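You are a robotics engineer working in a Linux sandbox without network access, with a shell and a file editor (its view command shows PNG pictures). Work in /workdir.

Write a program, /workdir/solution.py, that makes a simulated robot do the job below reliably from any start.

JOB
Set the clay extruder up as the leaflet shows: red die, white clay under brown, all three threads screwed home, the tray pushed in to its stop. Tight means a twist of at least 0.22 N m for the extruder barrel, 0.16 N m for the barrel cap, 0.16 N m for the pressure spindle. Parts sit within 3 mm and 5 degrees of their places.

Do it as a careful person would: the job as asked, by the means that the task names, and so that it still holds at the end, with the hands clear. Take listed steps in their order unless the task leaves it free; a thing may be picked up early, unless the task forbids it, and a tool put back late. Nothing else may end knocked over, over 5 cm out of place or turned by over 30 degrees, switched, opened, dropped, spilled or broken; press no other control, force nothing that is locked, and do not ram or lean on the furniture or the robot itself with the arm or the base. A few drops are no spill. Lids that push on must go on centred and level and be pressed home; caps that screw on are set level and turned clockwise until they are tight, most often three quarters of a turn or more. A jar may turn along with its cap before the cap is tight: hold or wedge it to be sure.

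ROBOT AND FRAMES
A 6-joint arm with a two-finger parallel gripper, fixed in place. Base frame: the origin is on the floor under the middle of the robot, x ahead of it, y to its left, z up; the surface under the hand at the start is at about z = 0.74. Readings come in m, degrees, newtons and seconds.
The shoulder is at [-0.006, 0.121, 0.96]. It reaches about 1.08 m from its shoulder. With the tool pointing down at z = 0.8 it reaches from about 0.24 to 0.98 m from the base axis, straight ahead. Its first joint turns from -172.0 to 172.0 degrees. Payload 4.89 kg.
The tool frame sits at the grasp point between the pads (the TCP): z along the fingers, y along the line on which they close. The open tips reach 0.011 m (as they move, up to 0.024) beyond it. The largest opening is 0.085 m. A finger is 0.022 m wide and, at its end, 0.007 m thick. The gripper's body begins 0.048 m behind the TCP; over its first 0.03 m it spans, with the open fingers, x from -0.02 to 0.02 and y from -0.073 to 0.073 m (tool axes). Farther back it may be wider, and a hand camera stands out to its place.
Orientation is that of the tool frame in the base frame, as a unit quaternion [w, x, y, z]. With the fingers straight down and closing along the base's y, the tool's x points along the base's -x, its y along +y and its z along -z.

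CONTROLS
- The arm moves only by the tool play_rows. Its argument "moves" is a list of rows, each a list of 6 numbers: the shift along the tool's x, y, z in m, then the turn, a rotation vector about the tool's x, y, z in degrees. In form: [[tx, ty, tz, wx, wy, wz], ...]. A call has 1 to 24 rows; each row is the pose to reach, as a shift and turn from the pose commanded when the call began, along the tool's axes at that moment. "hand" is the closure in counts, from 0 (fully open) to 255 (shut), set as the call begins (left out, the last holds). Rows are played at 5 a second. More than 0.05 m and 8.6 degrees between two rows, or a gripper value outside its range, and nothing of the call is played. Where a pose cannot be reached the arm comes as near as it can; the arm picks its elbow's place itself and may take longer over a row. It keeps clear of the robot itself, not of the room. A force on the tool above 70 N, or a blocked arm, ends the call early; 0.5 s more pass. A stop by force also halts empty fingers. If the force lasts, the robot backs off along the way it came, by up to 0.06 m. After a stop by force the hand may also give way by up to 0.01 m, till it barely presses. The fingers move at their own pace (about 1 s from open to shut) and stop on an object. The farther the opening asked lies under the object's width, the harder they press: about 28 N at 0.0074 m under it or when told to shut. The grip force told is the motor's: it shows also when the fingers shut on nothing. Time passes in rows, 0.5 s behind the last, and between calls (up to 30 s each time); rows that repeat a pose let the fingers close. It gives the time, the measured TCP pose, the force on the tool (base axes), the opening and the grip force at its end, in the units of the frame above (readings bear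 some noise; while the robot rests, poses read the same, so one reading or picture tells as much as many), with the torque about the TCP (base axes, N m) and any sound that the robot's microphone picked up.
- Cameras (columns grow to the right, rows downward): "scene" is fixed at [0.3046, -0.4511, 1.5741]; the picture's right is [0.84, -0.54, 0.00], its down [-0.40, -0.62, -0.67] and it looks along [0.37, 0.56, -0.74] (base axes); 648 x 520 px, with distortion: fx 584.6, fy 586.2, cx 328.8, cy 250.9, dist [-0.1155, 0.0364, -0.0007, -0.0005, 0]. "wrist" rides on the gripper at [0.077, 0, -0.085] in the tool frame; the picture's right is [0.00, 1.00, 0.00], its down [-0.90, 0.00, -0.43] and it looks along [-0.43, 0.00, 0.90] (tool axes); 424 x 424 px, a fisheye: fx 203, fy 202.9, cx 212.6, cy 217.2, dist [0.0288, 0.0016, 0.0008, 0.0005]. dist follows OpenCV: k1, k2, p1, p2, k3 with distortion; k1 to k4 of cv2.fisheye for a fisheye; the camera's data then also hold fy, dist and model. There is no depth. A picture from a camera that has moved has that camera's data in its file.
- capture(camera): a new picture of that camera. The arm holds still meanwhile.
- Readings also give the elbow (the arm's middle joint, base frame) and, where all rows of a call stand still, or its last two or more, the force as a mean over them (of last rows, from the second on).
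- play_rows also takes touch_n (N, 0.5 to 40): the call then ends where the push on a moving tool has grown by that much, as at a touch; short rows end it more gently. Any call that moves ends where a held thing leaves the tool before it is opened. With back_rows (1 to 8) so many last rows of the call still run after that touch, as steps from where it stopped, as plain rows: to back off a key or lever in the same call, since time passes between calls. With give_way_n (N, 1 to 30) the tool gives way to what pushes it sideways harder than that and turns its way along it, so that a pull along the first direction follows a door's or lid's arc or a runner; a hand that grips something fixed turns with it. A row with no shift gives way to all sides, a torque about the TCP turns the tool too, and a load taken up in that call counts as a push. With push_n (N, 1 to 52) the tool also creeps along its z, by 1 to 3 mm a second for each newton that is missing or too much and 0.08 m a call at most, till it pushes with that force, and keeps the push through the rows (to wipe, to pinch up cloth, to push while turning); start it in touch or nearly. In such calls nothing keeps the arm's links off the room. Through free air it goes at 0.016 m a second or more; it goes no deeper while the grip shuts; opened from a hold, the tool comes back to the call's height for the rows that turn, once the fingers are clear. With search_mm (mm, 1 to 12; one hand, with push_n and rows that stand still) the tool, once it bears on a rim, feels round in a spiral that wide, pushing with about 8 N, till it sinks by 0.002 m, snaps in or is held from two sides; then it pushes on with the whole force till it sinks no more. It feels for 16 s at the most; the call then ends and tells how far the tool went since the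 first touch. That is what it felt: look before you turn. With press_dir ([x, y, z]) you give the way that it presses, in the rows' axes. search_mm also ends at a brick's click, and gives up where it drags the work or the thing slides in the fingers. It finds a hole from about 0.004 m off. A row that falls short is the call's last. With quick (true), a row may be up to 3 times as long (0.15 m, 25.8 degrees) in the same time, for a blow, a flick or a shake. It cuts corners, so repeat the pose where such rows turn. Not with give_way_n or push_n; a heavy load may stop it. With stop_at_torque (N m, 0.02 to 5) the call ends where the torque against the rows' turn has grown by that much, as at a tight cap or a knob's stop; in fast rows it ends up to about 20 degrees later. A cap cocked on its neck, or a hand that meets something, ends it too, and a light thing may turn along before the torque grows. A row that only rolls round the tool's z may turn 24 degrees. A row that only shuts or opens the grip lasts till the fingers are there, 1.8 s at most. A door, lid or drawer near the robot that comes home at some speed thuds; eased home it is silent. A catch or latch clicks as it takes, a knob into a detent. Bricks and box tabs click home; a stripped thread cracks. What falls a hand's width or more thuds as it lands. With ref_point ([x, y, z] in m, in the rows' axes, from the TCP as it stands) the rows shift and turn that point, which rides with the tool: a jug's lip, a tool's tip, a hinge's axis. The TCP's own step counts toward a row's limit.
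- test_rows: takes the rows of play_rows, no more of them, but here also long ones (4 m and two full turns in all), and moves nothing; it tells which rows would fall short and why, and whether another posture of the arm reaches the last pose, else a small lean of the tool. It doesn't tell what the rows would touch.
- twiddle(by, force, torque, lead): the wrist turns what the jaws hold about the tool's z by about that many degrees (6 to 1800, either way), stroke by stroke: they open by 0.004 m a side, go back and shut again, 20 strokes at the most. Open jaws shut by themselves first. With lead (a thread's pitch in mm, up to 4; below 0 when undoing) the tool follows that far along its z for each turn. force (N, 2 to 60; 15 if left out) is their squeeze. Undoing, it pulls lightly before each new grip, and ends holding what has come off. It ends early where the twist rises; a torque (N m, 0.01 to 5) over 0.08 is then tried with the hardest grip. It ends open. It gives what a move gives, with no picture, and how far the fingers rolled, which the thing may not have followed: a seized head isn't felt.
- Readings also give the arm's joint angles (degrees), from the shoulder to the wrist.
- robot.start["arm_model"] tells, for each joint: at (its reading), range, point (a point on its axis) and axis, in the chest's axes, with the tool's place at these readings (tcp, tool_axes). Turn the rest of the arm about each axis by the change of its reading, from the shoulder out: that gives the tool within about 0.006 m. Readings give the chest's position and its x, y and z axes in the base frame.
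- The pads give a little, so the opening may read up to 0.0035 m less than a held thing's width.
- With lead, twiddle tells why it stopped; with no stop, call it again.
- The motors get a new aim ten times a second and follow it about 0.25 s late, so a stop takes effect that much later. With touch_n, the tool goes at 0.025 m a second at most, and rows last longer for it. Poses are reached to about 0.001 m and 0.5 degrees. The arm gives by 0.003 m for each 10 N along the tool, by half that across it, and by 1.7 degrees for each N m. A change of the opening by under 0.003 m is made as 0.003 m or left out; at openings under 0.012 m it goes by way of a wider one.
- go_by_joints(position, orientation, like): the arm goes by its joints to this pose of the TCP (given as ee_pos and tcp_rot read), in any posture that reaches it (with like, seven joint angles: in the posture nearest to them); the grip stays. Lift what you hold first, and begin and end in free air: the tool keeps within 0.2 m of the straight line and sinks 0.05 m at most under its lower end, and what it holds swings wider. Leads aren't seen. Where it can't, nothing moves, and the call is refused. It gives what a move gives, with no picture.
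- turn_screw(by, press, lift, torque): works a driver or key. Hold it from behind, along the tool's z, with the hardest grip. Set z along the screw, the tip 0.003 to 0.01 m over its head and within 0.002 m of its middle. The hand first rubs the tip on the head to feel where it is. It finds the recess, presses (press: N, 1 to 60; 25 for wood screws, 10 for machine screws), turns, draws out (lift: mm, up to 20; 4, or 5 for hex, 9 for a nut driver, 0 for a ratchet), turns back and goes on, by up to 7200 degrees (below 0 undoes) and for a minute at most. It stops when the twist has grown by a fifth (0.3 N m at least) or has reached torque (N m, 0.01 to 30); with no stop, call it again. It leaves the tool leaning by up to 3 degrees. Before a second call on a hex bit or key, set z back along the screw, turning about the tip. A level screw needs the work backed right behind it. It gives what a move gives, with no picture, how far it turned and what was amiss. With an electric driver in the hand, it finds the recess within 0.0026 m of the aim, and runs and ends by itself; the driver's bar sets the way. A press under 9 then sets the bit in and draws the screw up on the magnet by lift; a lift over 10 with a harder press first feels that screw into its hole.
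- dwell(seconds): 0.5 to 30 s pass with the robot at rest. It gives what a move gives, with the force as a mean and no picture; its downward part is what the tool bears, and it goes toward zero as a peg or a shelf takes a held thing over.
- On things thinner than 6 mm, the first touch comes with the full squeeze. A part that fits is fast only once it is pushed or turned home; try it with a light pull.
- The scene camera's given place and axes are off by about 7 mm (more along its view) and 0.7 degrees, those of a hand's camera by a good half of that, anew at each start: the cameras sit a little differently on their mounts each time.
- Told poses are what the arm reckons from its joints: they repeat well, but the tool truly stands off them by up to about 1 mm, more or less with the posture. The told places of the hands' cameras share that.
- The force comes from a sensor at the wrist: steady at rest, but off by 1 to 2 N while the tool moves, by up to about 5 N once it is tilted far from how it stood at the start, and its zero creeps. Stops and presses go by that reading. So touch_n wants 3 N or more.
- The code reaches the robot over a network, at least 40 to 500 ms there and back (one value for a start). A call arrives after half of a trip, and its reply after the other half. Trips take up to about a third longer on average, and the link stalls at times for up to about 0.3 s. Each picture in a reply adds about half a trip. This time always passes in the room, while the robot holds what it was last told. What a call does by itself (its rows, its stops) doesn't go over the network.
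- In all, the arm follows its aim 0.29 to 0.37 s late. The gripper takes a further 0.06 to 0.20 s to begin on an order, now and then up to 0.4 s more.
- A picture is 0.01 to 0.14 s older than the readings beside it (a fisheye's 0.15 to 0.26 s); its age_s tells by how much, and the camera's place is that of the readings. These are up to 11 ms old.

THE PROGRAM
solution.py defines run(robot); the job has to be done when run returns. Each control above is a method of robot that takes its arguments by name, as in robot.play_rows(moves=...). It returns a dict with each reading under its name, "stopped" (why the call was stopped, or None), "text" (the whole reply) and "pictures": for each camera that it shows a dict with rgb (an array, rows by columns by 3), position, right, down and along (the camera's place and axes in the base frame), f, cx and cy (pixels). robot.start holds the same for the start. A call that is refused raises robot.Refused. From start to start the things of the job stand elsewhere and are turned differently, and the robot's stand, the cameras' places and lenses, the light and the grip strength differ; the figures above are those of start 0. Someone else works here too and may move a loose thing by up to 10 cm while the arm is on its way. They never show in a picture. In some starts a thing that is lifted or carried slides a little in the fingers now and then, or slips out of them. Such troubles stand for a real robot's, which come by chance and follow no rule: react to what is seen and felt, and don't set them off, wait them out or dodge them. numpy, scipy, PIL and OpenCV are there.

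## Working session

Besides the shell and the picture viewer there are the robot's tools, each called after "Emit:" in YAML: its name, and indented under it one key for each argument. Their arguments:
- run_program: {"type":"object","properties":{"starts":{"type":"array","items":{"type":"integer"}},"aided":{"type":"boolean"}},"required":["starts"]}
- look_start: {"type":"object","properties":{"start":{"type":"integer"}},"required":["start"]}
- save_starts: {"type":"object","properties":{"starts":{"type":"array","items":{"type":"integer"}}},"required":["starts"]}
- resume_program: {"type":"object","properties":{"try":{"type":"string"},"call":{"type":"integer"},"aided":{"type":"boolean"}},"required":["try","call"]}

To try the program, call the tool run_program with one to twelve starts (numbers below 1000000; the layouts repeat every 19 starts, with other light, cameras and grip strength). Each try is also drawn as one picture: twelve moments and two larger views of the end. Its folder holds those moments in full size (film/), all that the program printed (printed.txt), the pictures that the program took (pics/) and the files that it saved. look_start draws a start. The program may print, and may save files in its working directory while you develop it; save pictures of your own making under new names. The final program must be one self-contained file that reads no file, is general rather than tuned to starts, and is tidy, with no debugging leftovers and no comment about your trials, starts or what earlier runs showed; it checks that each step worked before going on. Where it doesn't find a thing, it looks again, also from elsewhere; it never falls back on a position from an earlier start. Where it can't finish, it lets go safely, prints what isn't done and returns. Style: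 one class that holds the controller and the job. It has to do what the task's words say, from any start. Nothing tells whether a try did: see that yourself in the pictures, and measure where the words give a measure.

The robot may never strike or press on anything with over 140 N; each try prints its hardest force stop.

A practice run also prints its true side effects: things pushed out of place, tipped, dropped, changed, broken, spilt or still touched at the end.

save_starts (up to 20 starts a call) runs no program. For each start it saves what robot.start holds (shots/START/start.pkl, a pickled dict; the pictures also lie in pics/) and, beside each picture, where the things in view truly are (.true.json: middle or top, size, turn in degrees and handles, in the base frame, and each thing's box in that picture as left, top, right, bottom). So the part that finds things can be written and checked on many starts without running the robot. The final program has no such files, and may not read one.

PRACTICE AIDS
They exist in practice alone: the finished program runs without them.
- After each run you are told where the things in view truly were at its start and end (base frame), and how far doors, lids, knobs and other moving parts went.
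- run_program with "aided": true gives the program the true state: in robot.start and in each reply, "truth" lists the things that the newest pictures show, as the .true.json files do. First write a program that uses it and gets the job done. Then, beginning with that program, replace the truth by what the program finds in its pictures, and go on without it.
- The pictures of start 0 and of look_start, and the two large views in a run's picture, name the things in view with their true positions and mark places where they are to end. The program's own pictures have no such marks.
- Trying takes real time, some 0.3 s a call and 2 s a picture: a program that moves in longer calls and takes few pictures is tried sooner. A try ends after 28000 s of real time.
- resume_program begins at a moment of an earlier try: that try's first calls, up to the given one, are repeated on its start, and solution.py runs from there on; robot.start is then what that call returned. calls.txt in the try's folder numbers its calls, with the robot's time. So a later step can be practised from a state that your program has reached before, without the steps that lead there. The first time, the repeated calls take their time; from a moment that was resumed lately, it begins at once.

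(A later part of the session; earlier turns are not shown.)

View /workdir/tmp/a.png

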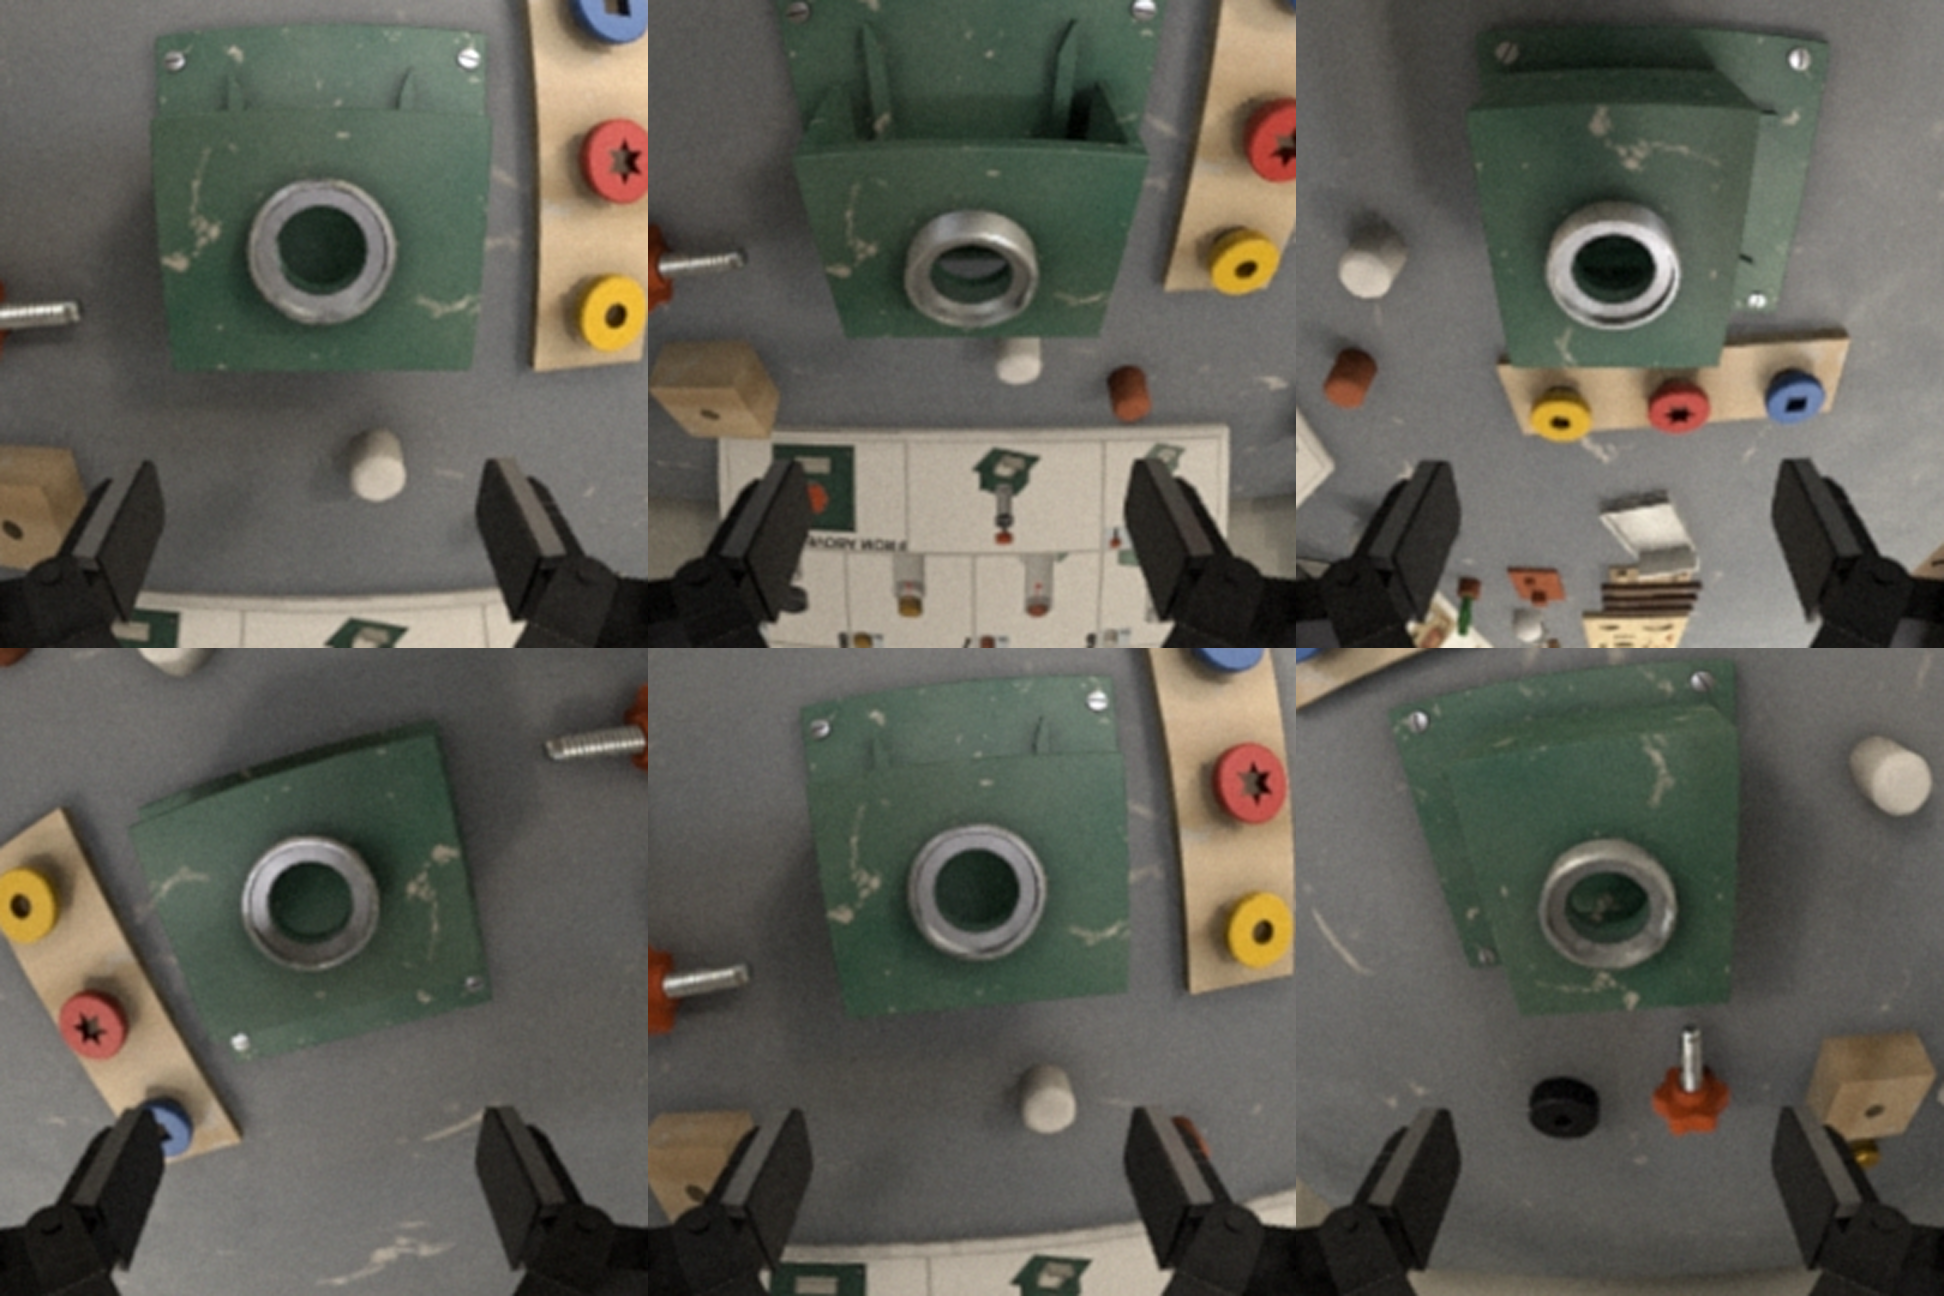

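View /workdir/tmp/b.png

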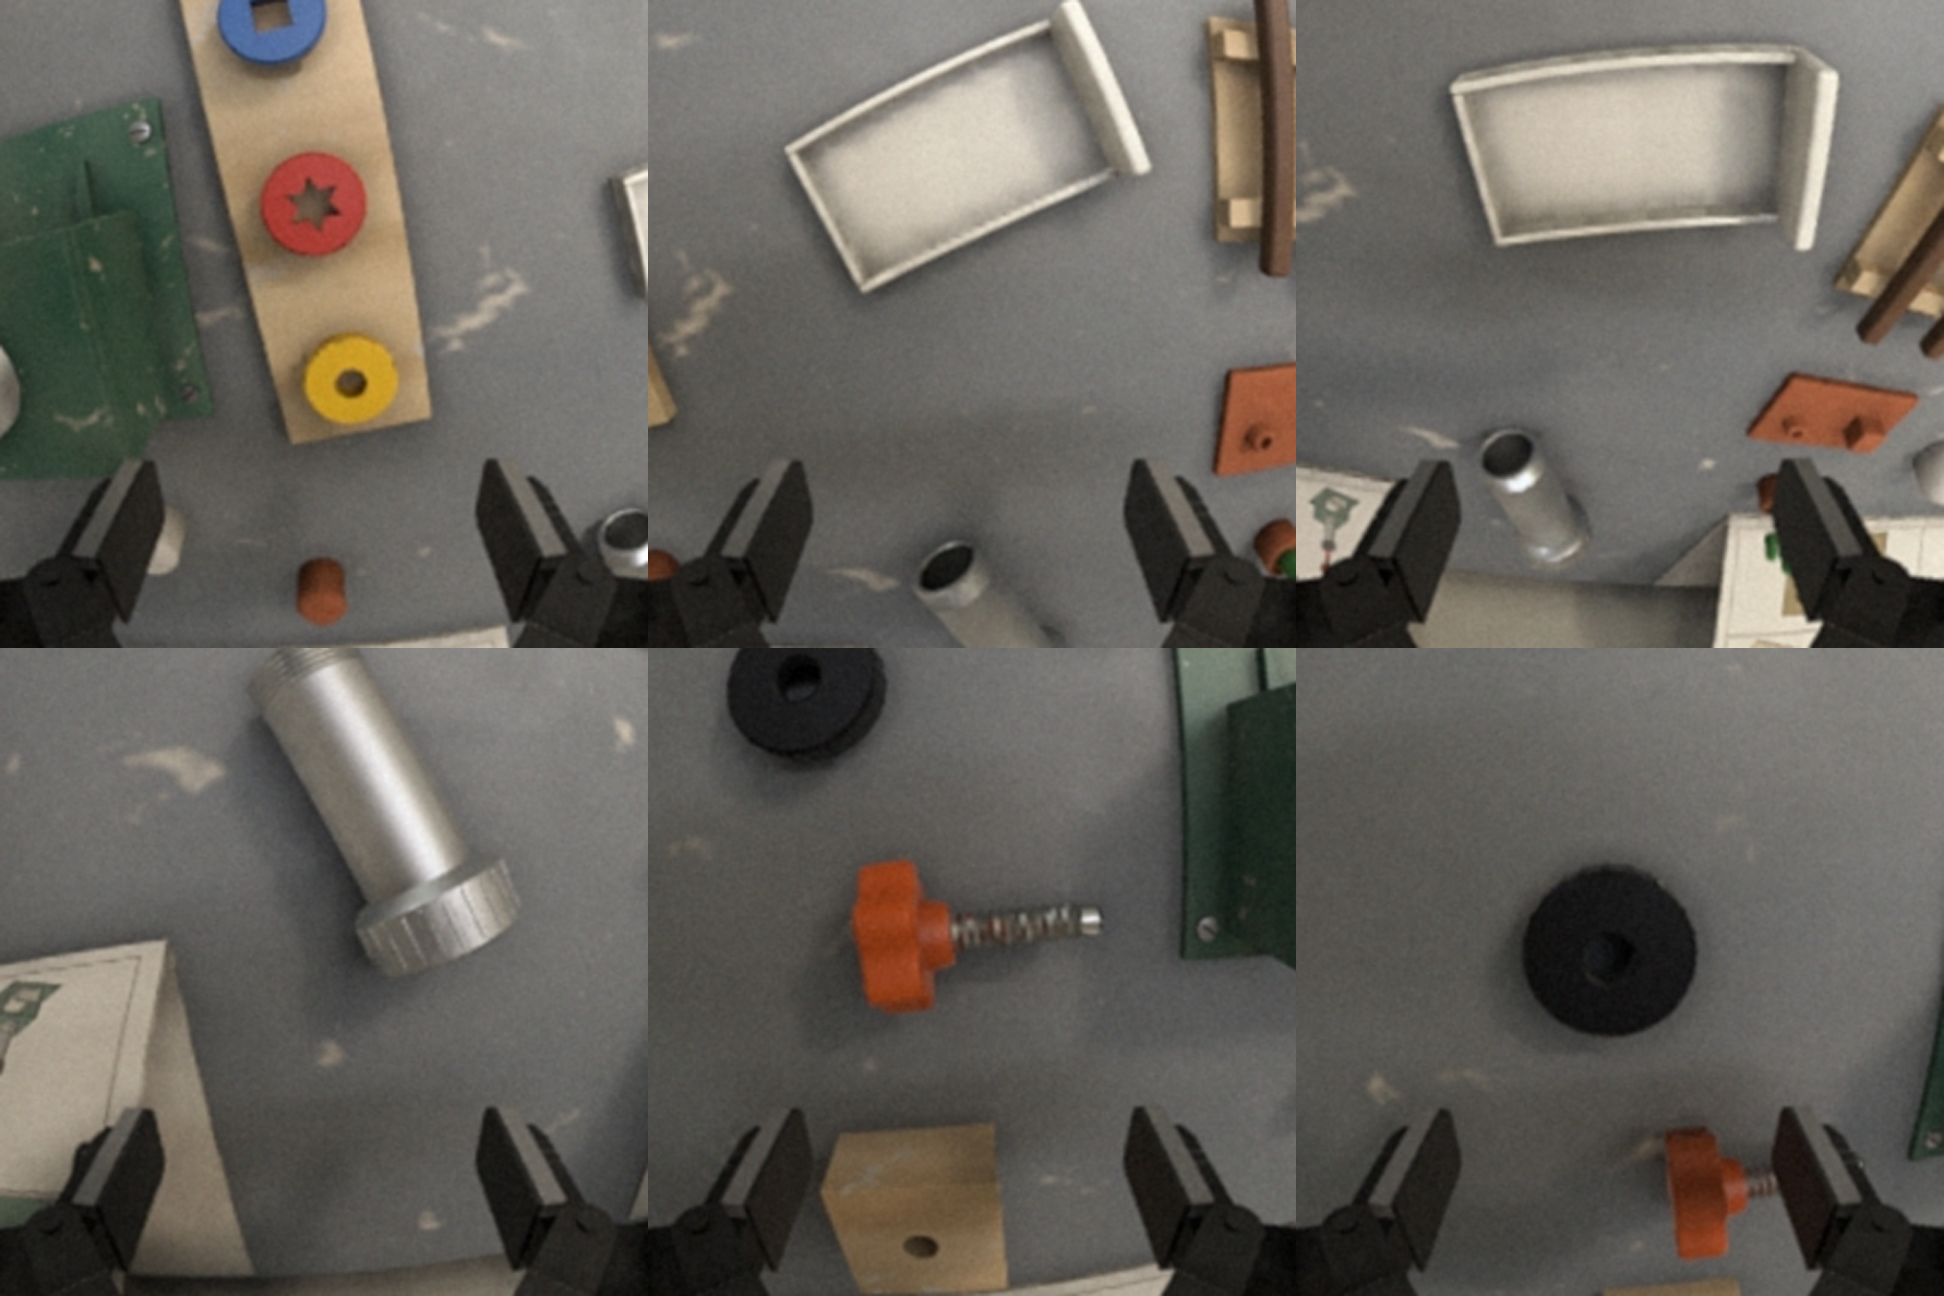

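View /workdir/tmp/c.png

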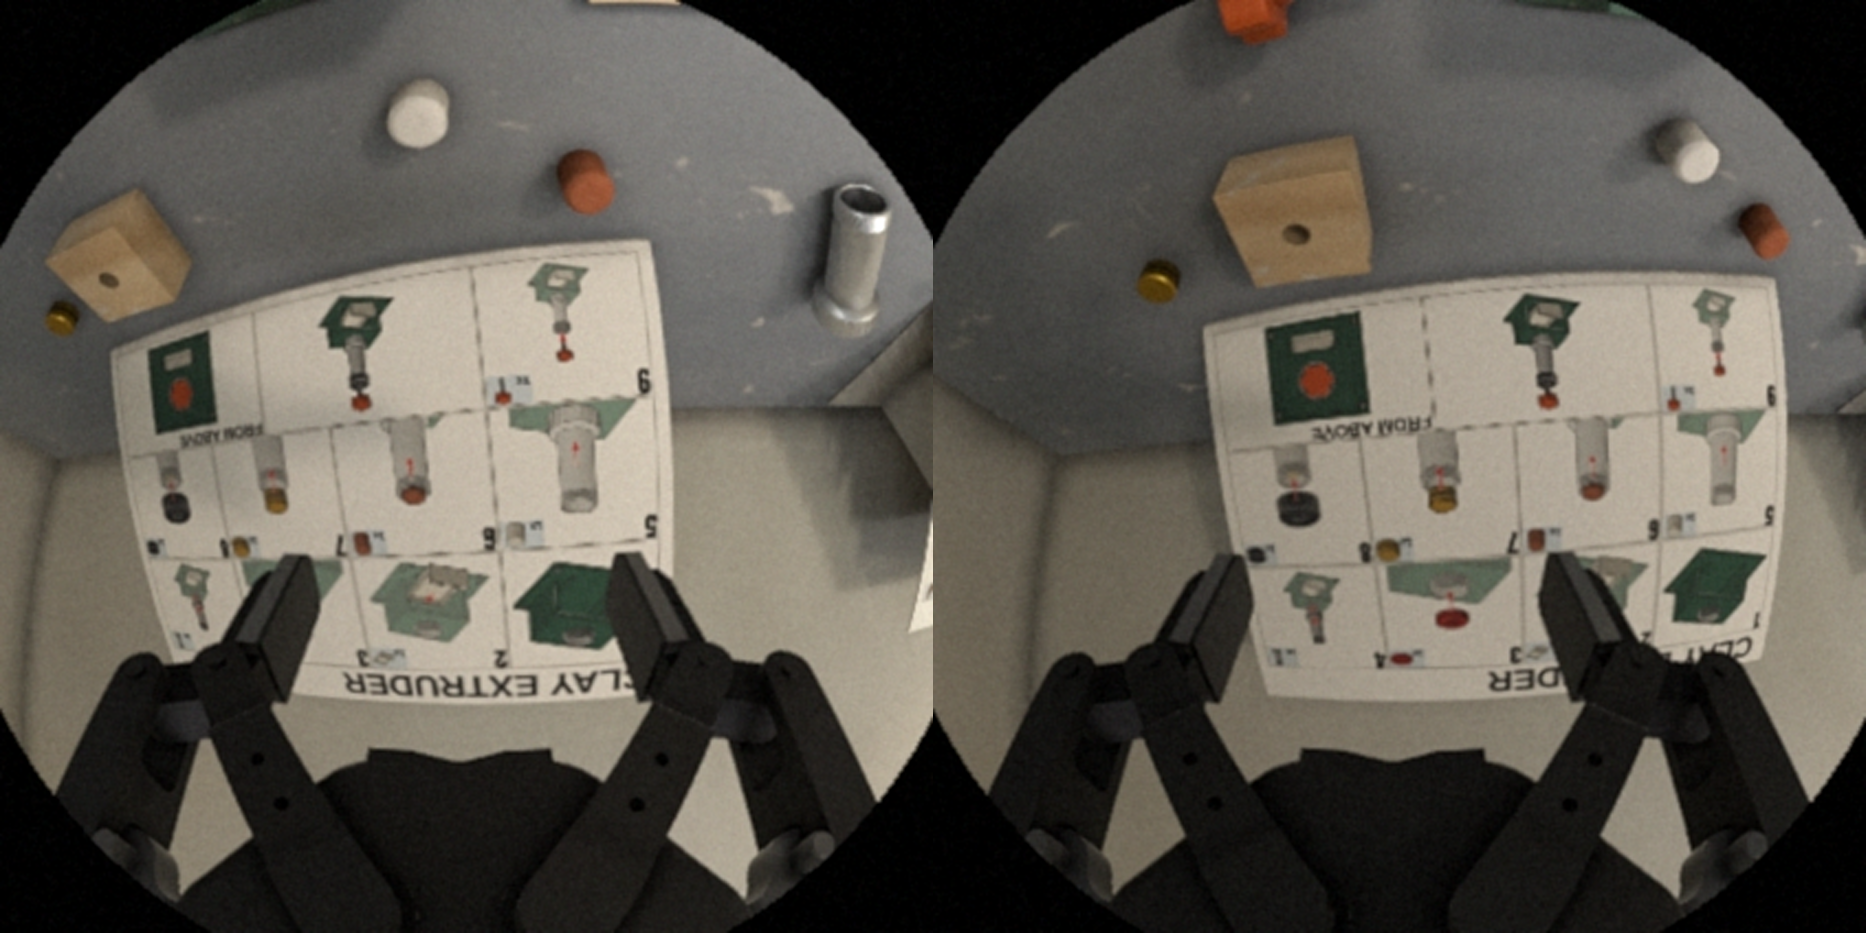

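```bash
mkdir -p /workdir/dev /workdir/data; cd /workdir; cat > dev/base.py <<'E'
import numpy as np, cv2, pickle, os
from types import SimpleNamespace as NS
from scipy.spatial.transform import Rotation as Rot

def q2R(q): return Rot.from_quat([q[1],q[2],q[3],q[0]]).as_matrix()
DOWN=np.diag([-1.,1,-1])
def Rz(a): return Rot.from_euler('z',a,degrees=True).as_matrix()
def Ry(a): return Rot.from_euler('y',a,degrees=True).as_matrix()
def Rx(a): return Rot.from_euler('x',a,degrees=True).as_matrix()
def ori(yaw,tilt=0): return Rz(yaw)@Ry(-tilt)@DOWN   # tilt>0: fingers point toward heading, camera on top is tilt<0
CAMP=np.array([0.077,0,-0.085])

def view(p):
    R=np.stack([p['right'],p['down'],p['along']],1).astype(float)
    U,_,V=np.linalg.svd(R)
    return NS(rgb=np.asarray(p['rgb']),R0=U@V,t0=np.array(p['position'],float),R=U@V,t=np.array(p['position'],float),
              f=np.array([p['f'],p.get('fy',p['f'])]),c=np.array([p['cx'],p['cy']]),k=np.array(p.get('dist',[0]*5),float),fish=p.get('model')=='fisheye')
def correct(v,d):
    v.R=v.R0@Rot.from_rotvec(d[3:]).as_matrix(); v.t=v.t0+v.R0@d[:3]
def project(v,P):
    Q=(np.asarray(P,float)-v.t)@v.R
    k=v.k
    if v.fish:
        r=np.hypot(Q[...,0],Q[...,1])+1e-12; th=np.arctan2(r,Q[...,2]); t2=th*th
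        s=th*(1+t2*(k[0]+t2*(k[1]+t2*(k[2]+t2*k[3]))))/r
        return Q[...,:2]*s[...,None]*v.f+v.c
    x=Q[...,0]/Q[...,2]; y=Q[...,1]/Q[...,2]; r2=x*x+y*y
    g=1+r2*(k[0]+r2*(k[1]+r2*k[4]))
    return np.stack([x*g+2*k[2]*x*y+k[3]*(r2+2*x*x),y*g+k[2]*(r2+2*y*y)+2*k[3]*x*y],-1)*v.f+v.c
def rays(v,px):
    px=np.asarray(px,float); K=np.array([[v.f[0],0,v.c[0]],[0,v.f[1],v.c[1]],[0,0,1]])
    q=px.reshape(-1,1,2)
    u=(cv2.fisheye.undistortPoints(q,K,v.k[:4]) if v.fish else cv2.undistortPoints(q,K,v.k)).reshape(-1,2)
    d=np.c_[u,np.ones(len(u))]@v.R.T
    return (d/np.linalg.norm(d,axis=1)[:,None]).reshape(px.shape[:-1]+(3,))
def rectify(v,z,x0,x1,y0,y1,res,img=None):
    X,Y=np.meshgrid(np.arange(x0,x1,res),np.arange(y0,y1,res),indexing='ij')
    px=project(v,np.stack([X,Y,np.full_like(X,z)],-1)).astype(np.float32)
    return cv2.remap(v.rgb if img is None else img,px[...,0],px[...,1],cv2.INTER_LINEAR)

class Arm:
    def __init__(s,r):
        s.r=r; s.last=r.start; s.log=open('log.txt','a',buffering=1)
        s.p=np.array(r.start['ee_pos']); s.R=q2R(r.start['tcp_rot']); s.shots=[]
        s.sync()
    def say(s,*a): print(*a,file=s.log)
    def sync(s):
        s.p=np.array(s.last['ee_pos']); s.R=q2R(s.last['tcp_rot'])
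        y=s.R[:,1]; yaw=np.degrees(np.arctan2(-y[0],y[1])); j=s.last['joint angles']
        s.yaw=yaw+360*round((j[0]-j[6]-yaw)/360)
        z=Rz(-s.yaw)@s.R[:,2]; s.tilt=np.degrees(np.arctan2(z[0],-z[2]))
    def go(s,p,yaw=None,tilt=None,step=0.04,**k):
        p=np.array(p,float); yaw=s.yaw if yaw is None else yaw; tilt=s.tilt if tilt is None else tilt
        p0,y0,t0=s.p,s.yaw,s.tilt
        n=max(1,int(np.ceil(max(np.linalg.norm(p-p0)/step,np.hypot(yaw-y0,tilt-t0)/7.5))))
        way=[(p0+(p-p0)*f,y0+(yaw-y0)*f,t0+(tilt-t0)*f) for f in np.arange(1,n+1)/n]
        for i in range(0,n,22):
            w=way[i:i+22]
            rows=[[*map(float,s.R.T@(a-s.p)),*map(float,Rot.from_matrix(s.R.T@ori(b,c)).as_rotvec(degrees=True))] for a,b,c in w]
            s.last=s.r.play_rows(moves=rows+rows[-1:],**k)
            s.p,s.yaw,s.tilt=w[-1]; s.R=ori(s.yaw,s.tilt)
            err=np.linalg.norm(s.p-s.last['ee_pos']); ae=np.degrees(Rot.from_matrix(s.R.T@q2R(s.last['tcp_rot'])).magnitude())
            s.say('go',np.round(s.p,4),round(s.yaw,1),round(s.tilt,1),'|',s.last['ee_pos'],round(ae,2),'F',s.last['wrist_force'],s.last['torque'],'w',s.last['grip_width'],s.last['finger_force'],s.last['stopped'],s.last['time'])
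            if s.last['stopped'] or err>0.003 or ae>1.5:
                s.say(s.last['text']); s.sync(); return False
        return True
    def shot(s,tag,cam='wrist'):
        o=s.r.capture(camera=cam)
        s.shots.append(dict(tag=tag,cam=cam,pic=o['pictures'][cam],truth=o.get('truth'),read={k:v for k,v in s.last.items() if k not in('pictures','truth')}))
        return view(o['pictures'][cam])
    def look(s,tag,tgt,dist,yaw,tilt=0,lead=8):
        R=ori(yaw,tilt)
        ray=R@np.array([-np.sin(np.radians(lead)),0,np.cos(np.radians(lead))])
        s.go(np.array(tgt)-ray*dist-R@CAMP,yaw,tilt)
        return s.shot(tag)
    def save(s,name='shots.pkl'):
        pickle.dump(dict(start=s.r.start,shots=s.shots),open(name,'wb'))
E
cat > solution.py <<'E'
import sys; sys.path.insert(0,'/workdir/dev')
from base import *
def run(robot):
    a=Arm(robot)
    a.go([0.52,0.05,1.08],0,0)
    v=a.shot('over'); a.shot('scene','scene')
    im=rectify(v,0.78,0.4,0.9,-0.3,0.3,0.002).astype(float)+4
    g=((im[...,1]/im[...,0]>1.18)&(im[...,1]/im[...,2]>1.03)).astype(np.uint8)
    g=cv2.morphologyEx(g,cv2.MORPH_OPEN,np.ones((3,3)))
    n,l,st,ce=cv2.connectedComponentsWithStats(g); k=1+np.argmax(st[1:,4])
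    c=np.array([0.4+ce[k][1]*0.002,-0.3+ce[k][0]*0.002,0.8]); a.say('stand',c)
    for dx,dy in [(-0.08,0.26),(0.11,0.26),(0.11,0),(0.11,-0.26),(-0.08,-0.26),(-0.08,0)]:
        a.go([c[0]+dx,c[1]+dy,0.98],0,0); a.shot('survey')
    for d,yaw,tilt in [(0.16,0,0),(0.17,0,30),(0.17,70,15),(0.17,140,0),(0.22,70,-15),(0.22,-70,-15),(0.17,-150,0),(0.17,-70,15),(0.25,0,0)]:
        a.look('stand',c,d,yaw,tilt)
    a.save()
E
```

```text
(no output)
```

Emit:
run_program:
  starts: [0,1,2,14]
  aided: true

```text
start 0: the program ran to its end; ended at 42 s after 33 calls; force stops 0; side effects: none; picture: runs/004_start0/film.png
truly, at the start (base frame, m): star die middle [0.632, 0.142, 0.762], turned -84.0 degrees; white clay roll middle [0.775, 0.05, 0.754], turned 10.0 degrees; brown clay roll middle [0.818, 0.125, 0.754], turned 77.0 degrees; brass piston middle [0.844, -0.252, 0.748], turned 148.0 degrees; catch tray middle [0.637, 0.318, 0.755], turned -160.0 degrees; extruder barrel middle [0.849, 0.313, 0.762], turned -156.0 degrees; barrel cap middle [0.613, -0.156, 0.75], turned 177.0 degrees; pressure spindle middle [0.694, -0.11, 0.761], turned 1.0 degrees; roof beam middle [0.632, 0.427, 0.759], turned 0.0 degrees; square die middle [0.568, 0.135, 0.762], turned -84.0 degrees; roof beam middle [0.632, 0.465, 0.759], turned 0.0 degrees
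truly, at the end (base frame, m): star die middle [0.632, 0.142, 0.762], turned -84.0 degrees; white clay roll middle [0.775, 0.05, 0.754], turned 10.0 degrees; brown clay roll middle [0.818, 0.125, 0.754], turned 77.0 degrees; brass piston middle [0.844, -0.252, 0.748], turned 148.0 degrees; catch tray middle [0.637, 0.318, 0.755], turned -160.0 degrees; extruder barrel middle [0.849, 0.313, 0.762], turned -156.0 degrees; barrel cap middle [0.613, -0.156, 0.75], turned 177.0 degrees; pressure spindle middle [0.694, -0.11, 0.761], turned 1.0 degrees; coil die middle [0.695, 0.149, 0.762], turned -84.0 degrees; die board middle [0.632, 0.142, 0.749], turned -84.0 degrees; square die middle [0.568, 0.135, 0.762], turned -84.0 degrees; screw block middle [0.81, -0.145, 0.758], turned -90.0 degrees; extruder leaflet middle [0.984, 0.025, 0.873], turned -90.0 degrees

start 1: the program ran to its end; ended at 51 s after 33 calls; force stops 0; side effects: none; picture: runs/004_start1/film.png
truly, at the start (base frame, m): star die middle [0.649, 0.201, 0.762], turned -98.0 degrees; white clay roll middle [0.687, 0.082, 0.754], turned 163.0 degrees; brown clay roll middle [0.392, -0.023, 0.754], turned -178.0 degrees; brass piston middle [0.501, -0.217, 0.748], turned -30.0 degrees; catch tray middle [0.417, 0.263, 0.755], turned 152.0 degrees; extruder barrel middle [0.747, 0.322, 0.762], turned 153.0 degrees; barrel cap middle [0.6, -0.111, 0.75], turned -7.0 degrees; pressure spindle middle [0.655, 0.068, 0.755], turned -126.0 degrees; roof beam middle [0.532, 0.427, 0.759], turned 0.0 degrees; roof beam middle [0.532, 0.465, 0.759], turned 0.0 degrees; ribbed drying board middle [0.532, 0.465, 0.747], turned -90.0 degrees; square die middle [0.586, 0.21, 0.762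], turned -98.0 degrees; roof beam middle [0.532, 0.503, 0.759], turned 0.0 degrees; die board middle [0.649, 0.201, 0.749], turned -98.0 degrees; flat roof middle [0.655, 0.465, 0.75], turned -90.0 degrees
truly, at the end (base frame, m): star die middle [0.649, 0.201, 0.762], turned -98.0 degrees; white clay roll middle [0.687, 0.082, 0.754], turned 163.0 degrees; brown clay roll middle [0.392, -0.023, 0.754], turned -178.0 degrees; brass piston middle [0.501, -0.217, 0.748], turned -30.0 degrees; catch tray middle [0.417, 0.263, 0.755], turned 152.0 degrees; extruder barrel middle [0.747, 0.322, 0.762], turned 153.0 degrees; barrel cap middle [0.6, -0.111, 0.75], turned -7.0 degrees; pressure spindle middle [0.655, 0.068, 0.755], turned -126.0 degrees; square die middle [0.586, 0.21, 0.762], turned -98.0 degrees; die board middle [0.649, 0.201, 0.749], turned -98.0 degrees; coil die middle [0.713, 0.193, 0.762], turned -98.0 degrees; screw block middle [0.71, -0.145, 0.758], turned -90.0 degrees; extruder leaflet middle [0.878, 0.035, 0.873], turned -92.0 degrees

start 2: the program ran to its end; ended at 43 s after 33 calls; force stops 0; side effects: none; picture: runs/004_start2/film.png
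truly, at the start (base frame, m): star die middle [0.787, 0.106, 0.762], turned -88.0 degrees; white clay roll middle [0.796, -0.11, 0.754], turned -137.0 degrees; brown clay roll middle [0.517, -0.091, 0.754], turned -82.0 degrees; brass piston middle [0.815, 0.028, 0.748], turned 39.0 degrees; catch tray middle [0.599, 0.167, 0.755], turned -74.0 degrees; extruder barrel middle [0.946, 0.236, 0.762], turned 94.0 degrees; barrel cap middle [0.881, -0.005, 0.75], turned 9.0 degrees; pressure spindle middle [0.561, 0.019, 0.761], turned 166.0 degrees; roof beam middle [0.682, 0.415, 0.759], turned 0.0 degrees; roof beam middle [0.682, 0.453, 0.759], turned 0.0 degrees; roof beam middle [0.682, 0.377, 0.759], turned 0.0 degrees; ribbed drying board middle [0.682, 0.415, 0.747], turned -90.0 degrees
truly, at the end (base frame, m): star die middle [0.787, 0.106, 0.762], turned -88.0 degrees; white clay roll middle [0.796, -0.11, 0.754], turned -137.0 degrees; brown clay roll middle [0.517, -0.091, 0.754], turned -82.0 degrees; brass piston middle [0.815, 0.028, 0.748], turned 39.0 degrees; catch tray middle [0.599, 0.167, 0.755], turned -74.0 degrees; extruder barrel middle [0.946, 0.236, 0.762], turned 94.0 degrees; barrel cap middle [0.881, -0.005, 0.75], turned 9.0 degrees; pressure spindle middle [0.561, 0.019, 0.761], turned 166.0 degrees; square die middle [0.723, 0.104, 0.762], turned -88.0 degrees; die board middle [0.787, 0.106, 0.749], turned -88.0 degrees; coil die middle [0.851, 0.108, 0.762], turned -88.0 degrees; screw block middle [0.86, -0.195, 0.758], turned -90.0 degrees; extruder leaflet middle [1.029, -0.081, 0.873], turned -92.0 degrees; roof beam middle [0.682, 0.377, 0.759], turned 0.0 degrees

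start 14: the program ran to its end; ended at 46 s after 33 calls; force stops 0; side effects: none; picture: runs/004_start14/film.png
truly, at the start (base frame, m): star die middle [0.568, 0.054, 0.762], turned -76.0 degrees; white clay roll middle [0.591, -0.25, 0.754], turned -12.0 degrees; brown clay roll middle [0.413, -0.142, 0.754], turned -66.0 degrees; brass piston middle [0.588, -0.201, 0.748], turned 81.0 degrees; catch tray middle [0.435, 0.158, 0.755], turned -94.0 degrees; extruder barrel middle [0.662, 0.17, 0.762], turned -171.0 degrees; barrel cap middle [0.68, -0.069, 0.75], turned 102.0 degrees; pressure spindle middle [0.484, -0.355, 0.761], turned 56.0 degrees; square die middle [0.506, 0.038, 0.762], turned -76.0 degrees; coil die middle [0.63, 0.07, 0.762], turned -76.0 degrees; die board middle [0.568, 0.054, 0.749], turned -76.0 degrees; screw block middle [0.71, -0.245, 0.758], turned -90.0 degrees; extruder leaflet middle [0.89, -0.079, 0.873], turned -89.0 degrees
truly, at the end (base frame, m): star die middle [0.568, 0.054, 0.762], turned -76.0 degrees; white clay roll middle [0.591, -0.25, 0.754], turned -12.0 degrees; brown clay roll middle [0.413, -0.142, 0.754], turned -66.0 degrees; brass piston middle [0.588, -0.201, 0.748], turned 81.0 degrees; catch tray middle [0.435, 0.158, 0.755], turned -94.0 degrees; extruder barrel middle [0.662, 0.17, 0.762], turned -171.0 degrees; barrel cap middle [0.68, -0.069, 0.75], turned 102.0 degrees; pressure spindle middle [0.484, -0.355, 0.761], turned 56.0 degrees; square die middle [0.506, 0.038, 0.762], turned -76.0 degrees; coil die middle [0.63, 0.07, 0.762], turned -76.0 degrees; die board middle [0.568, 0.054, 0.749], turned -76.0 degrees; screw block middle [0.71, -0.245, 0.758],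 turned -90.0 degrees; extruder leaflet middle [0.89, -0.079, 0.873], turned -89.0 degrees; roof beam middle [0.532, 0.327, 0.759], turned 0.0 degrees
```

```bash
cd /workdir; grep -h -E "^stand|short|limit|stop" runs/004_start*/log.txt | head; sed -n 1,22p runs/004_start0/log.txt | cut -c1-170; cat > dev/t1.py <<'E'
import sys; sys.path.insert(0,'/workdir/dev')
from base import *
D=pickle.load(open('/workdir/runs/004_start0/shots.pkl','rb'))
S=[s for s in D['shots'] if s['tag']=='stand']
g=[cv2.resize(s['pic']['rgb'][20:300,72:352,::-1],None,fx=2.3,fy=2.3,interpolation=cv2.INTER_CUBIC) for s in S]
cv2.imwrite('/workdir/tmp/a.png',np.vstack([np.hstack([g[0],g[1],g[2]]),np.hstack([g[3],g[4],g[6]])]))
E
python3 dev/t1.py
```

```text
stand [0.63795343 0.02519107 0.8       ]
stand [0.5383702  0.02644901 0.8       ]
stand [ 0.53745556 -0.06538591  0.8       ]
stand [ 0.67163405 -0.00838175  0.8       ]
go [0.52 0.05 1.08] 0.0 0.0 | [0.5202, 0.0501, 1.08] 0.26 F [-0.5, 0.3, 0.3] [-0.03, -0.05, 0.03] w 0.0853 0.0 None 2.4
stand [0.63795343 0.02519107 0.8       ]
go [0.558  0.2852 0.98  ] 0.0 0.0 | [0.5577, 0.2856, 0.98] 0.23 F [-0.4, -0.4, 0.1] [0.08, -0.05, 0.01] w 0.0853 0.0 None 4.8
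go [0.748  0.2852 0.98  ] 0.0 0.0 | [0.7482, 0.2851, 0.9796] 0.2 F [-0.7, -0.3, -0.3] [0.05, -0.12, 0.01] w 0.0853 0.1 None 6.8
go [0.748  0.0252 0.98  ] 0.0 0.0 | [0.7484, 0.0251, 0.9804] 0.16 F [-0.1, 0.1, -0.3] [0.01, 0.01, 0.0] w 0.0853 0.0 None 9.1
go [ 0.748  -0.2348  0.98  ] 0.0 0.0 | [0.748, -0.2346, 0.9804] 0.26 F [-0.4, 0.1, 0.1] [0.0, -0.05, 0.02] w 0.0853 0.1 None 11.4
go [ 0.558  -0.2348  0.98  ] 0.0 0.0 | [0.5576, -0.2345, 0.9801] 0.16 F [-0.1, -0.3, 0.1] [0.06, -0.01, 0.0] w 0.0853 0.0 None 13.3
go [0.558  0.0252 0.98  ] 0.0 0.0 | [0.5582, 0.0258, 0.9804] 0.23 F [-0.5, -0.2, 0.1] [0.06, -0.09, 0.02] w 0.0853 0.1 None 15.7
go [0.6927 0.0252 0.8734] 0.0 0.0 | [0.6931, 0.0252, 0.8735] 0.16 F [-0.9, 0.0, 0.1] [0.03, -0.13, 0.0] w 0.0853 0.1 None 17.6
go [0.6425 0.0252 0.8988] 0.0 30.0 | [0.6424, 0.0253, 0.8996] 0.15 F [1.2, 1.8, -0.2] [-0.18, 0.14, -0.13] w 0.0853 0.1 None 19.3
go [0.6482 0.0533 0.8943] 70.0 15.0 | [0.6486, 0.0537, 0.895] 0.22 F [0.3, -0.1, 0.4] [0.05, 0.04, 0.02] w 0.0853 0.0 None 22.2
go [0.5971 0.0595 0.8833] 140.0 0.0 | [0.5975, 0.0587, 0.8832] 0.26 F [0.1, -0.1, -0.3] [0.02, 0.03, 0.03] w 0.0853 0.0 None 25.2
go [0.665  0.0996 0.9163] 70.0 -15.0 | [0.665, 0.0996, 0.9166] 0.14 F [-0.7, 0.0, 0.1] [0.02, -0.12, 0.02] w 0.0853 0.0 None 28.1
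go [ 0.665  -0.0492  0.9163] -70.0 -15.0 | [0.6659, -0.0492, 0.9165] 0.22 F [-0.6, -0.2, 0.2] [0.05, -0.08, -0.01] w 0.0853 0.2 None 32.8
go [ 0.5918 -0.0015  0.8833] -150.0 0.0 | [0.5919, -0.0021, 0.8837] 0.21 F [0.2, -0.6, 0.4] [0.11, 0.0, 0.02] w 0.0853 0.1 None 35.9
go [ 0.6482 -0.003   0.8943] -70.0 15.0 | [0.6489, -0.0032, 0.8945] 0.19 F [-0.3, 0.6, 0.2] [-0.09, -0.05, 0.01] w 0.0853 0.1 None 39.1
go [0.6802 0.0252 0.9626] 0.0 0.0 | [0.6805, 0.0252, 0.9632] 0.34 F [-0.4, -0.1, -0.2] [0.03, -0.06, 0.02] w 0.0853 0.1 None 42.0
```

View /workdir/tmp/a.png

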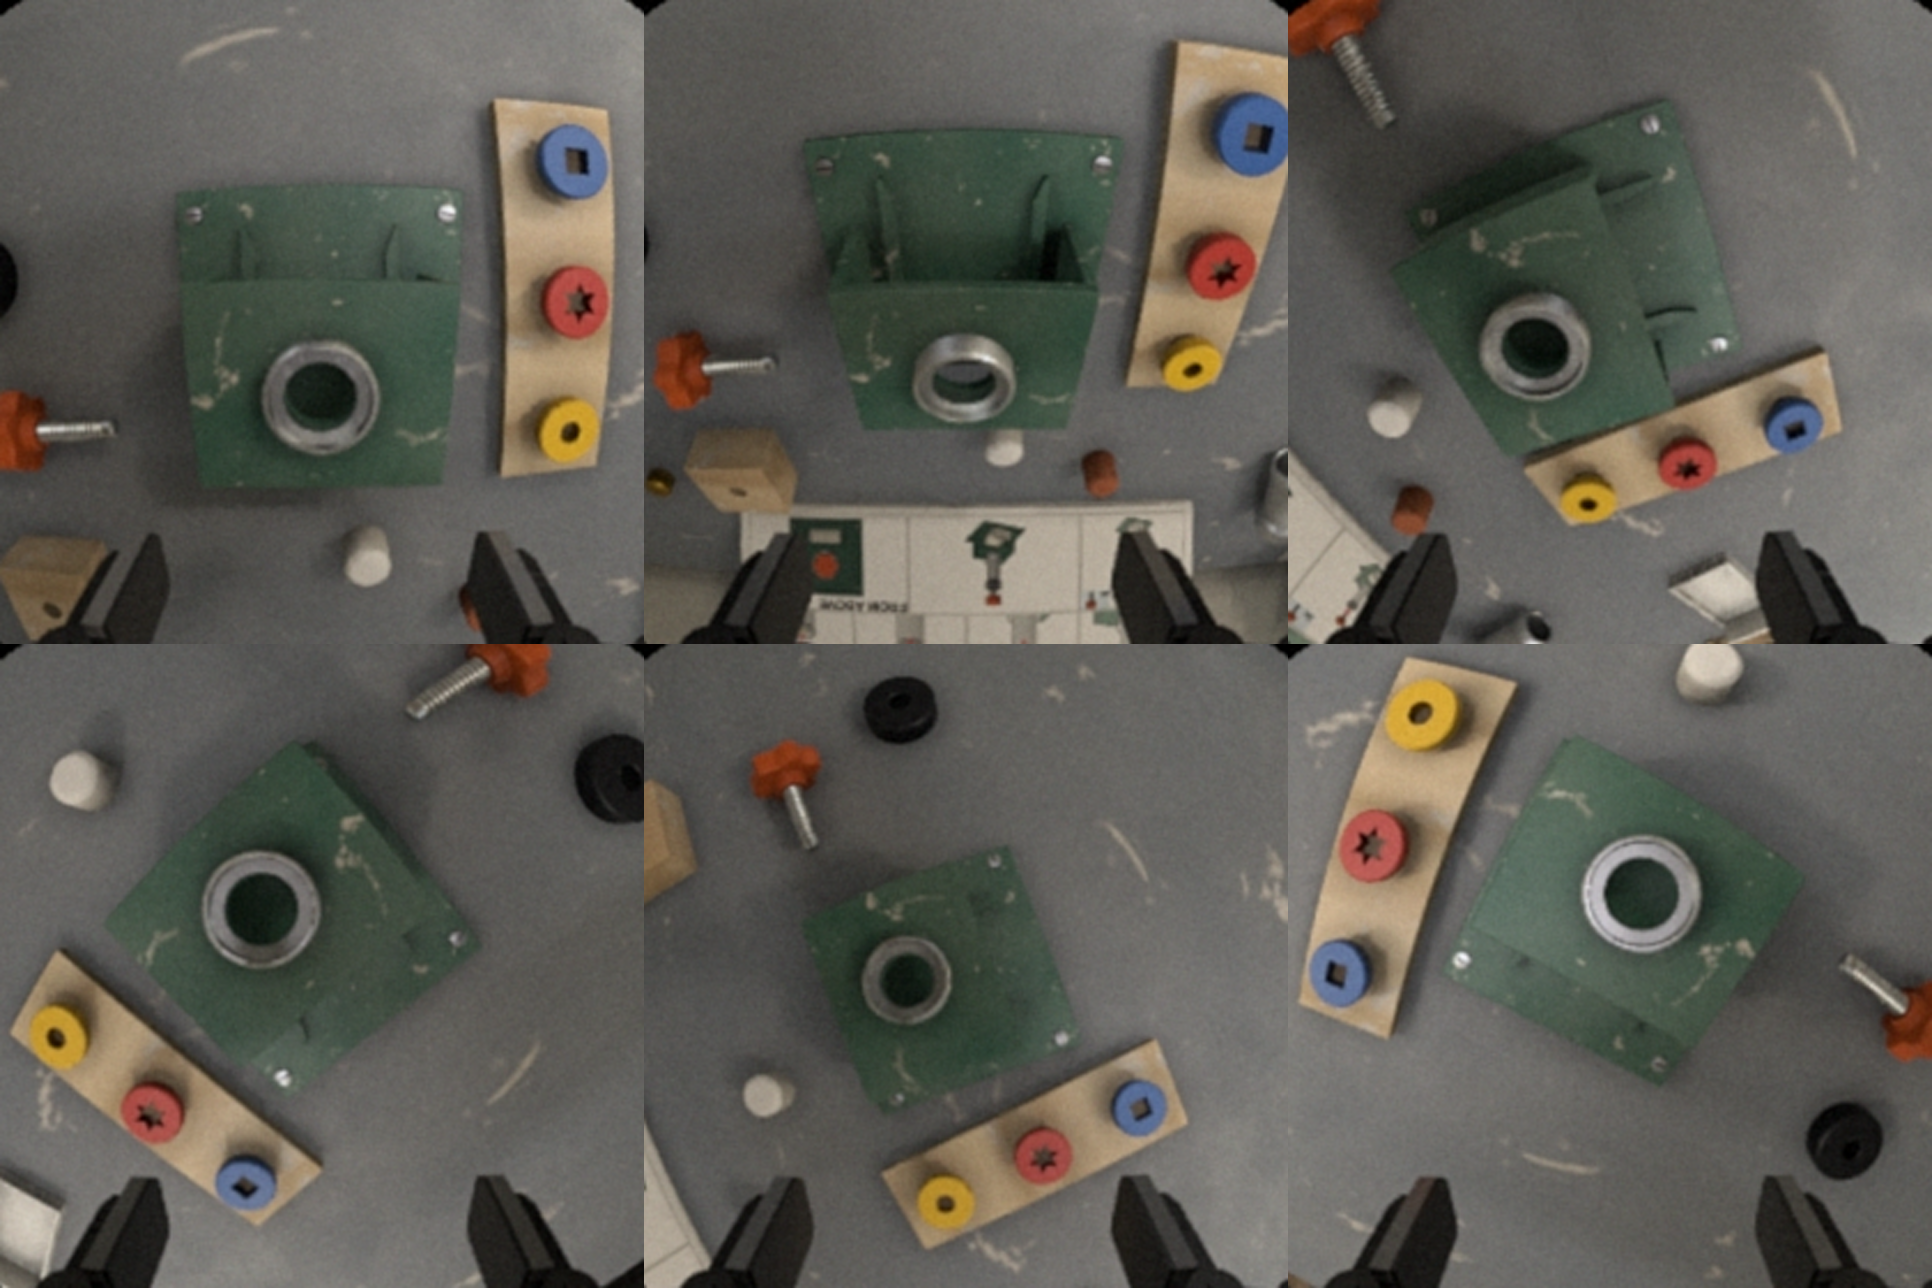

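```bash
cd /workdir; cat > dev/t2.py <<'E'
import sys; sys.path.insert(0,'/workdir/dev')
from base import *
from scipy.optimize import least_squares
D=pickle.load(open('/workdir/runs/004_start0/shots.pkl','rb'))
S=[view(s['pic']) for s in D['shots'] if s['tag']=='stand']
off={0:(0,0),1:(644,0),2:(1288,0),3:(0,644),4:(644,644),6:(1288,644)}
pts={'base f-':{0:(176,192),1:(804,140),2:(1669,100),3:(482,941),4:(1008,846),6:(1662,1085)},
'base f+':{0:(462,188),1:(1124,136),2:(1743,350),3:(290,1098),4:(1081,1040),6:(1445,972)},
'top f-':{0:(183,285),1:(829,290),2:(1592,174),6:(1682,1040)},
'top f+':{0:(461,283),1:(1098,288),2:(1672,408),6:(1478,930)},
'top b-':{0:(200,487),1:(862,429),2:(1392,268),3:(297,743),4:(803,922),6:(1803,879)},
'top b+':{0:(442,484),1:(1067,428),2:(1513,460),3:(105,922),4:(884,1112),6:(1568,738)},
'collar':{0:(321,398),1:(964,385),2:(1534,349),3:(261,909),4:(906,981),6:(1641,892)},
'rail-':{0:(241,226),1:(879,177),2:(1652,177)},'rail+':{0:(397,224),1:(1046,176),2:(1695,312)},
'screw f-':{0:(194,214),1:(824,165),2:(1650,124),3:(458,938),4:(995,861),6:(1659,1064)},
'screw f+':{0:(448,212),1:(1102,163),2:(1718,344),3:(282,1077),4:(1062,1038),6:(1461,960)},
'die':{0:(575,302),1:(1224,267),2:(1689,468),3:(152,1115),4:(1044,1158),6:(1371,846)},
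}
def px(k,p): return (np.array(p)-off[k]+0.5)/2.3-0.5+(72,20)
names=list(pts)
def res(x):
    for v in S: correct(v,x[:6])
    r=[]
    for i,n in enumerate(names):
        for k,p in pts[n].items(): r+=list(project(S[k],x[6+3*i:9+3*i])-px(k,p))
    return np.r_[r,x[:3]/0.004*0.3,x[3:6]/0.007*0.3]
o=least_squares(res,np.r_[np.zeros(6),np.tile([0.64,0.02,0.77],len(names))],loss='soft_l1',x_scale=0.001)
print(o.x[:3]*1000,np.degrees(o.x[3:6]),np.std(o.fun))
for i,n in enumerate(names): print(n,np.round(o.x[6+3*i:9+3*i]*1000,1))
for v in S: correct(v,o.x[:6])
def on(k,p,z):
    d=rays(S[k],px(k,p)); return np.round((S[k].t+d*(z-S[k].t[2])/d[2])*1000,1)
print('back base',on(2,(1408,212),0.745),'screw',on(2,(1428,216),0.746),'wall',on(1,(862,228),0.745),on(1,(1061,228),0.745))
E
python3 dev/t2.py
```

```text
[ 1.83526116 -0.98105918 -1.47123725] [0.03505993 0.04899341 0.53219752] 0.9196841481543986
base f- [586.9 -37.7 741.6]
base f+ [586.   90.2 742.6]
top f- [625.9 -20.8 796.6]
top f+ [625.8  73.9 799.2]
top b- [702.3 -21.1 801. ]
top b+ [701.3  74.6 802.2]
collar [665.2  26.6 808.5]
rail- [604.8  -7.4 747.3]
rail+ [604.8  60.2 747.7]
screw f- [597.9 -29.4 745.5]
screw f+ [597.8  83.3 745. ]
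die [632.  142.4 764. ]
back base [711.7 -36.2 745. ] screw [703.4 -30.  746. ] wall [629.6 -18.2 745. ] [630.4  69.7 745. ]
```

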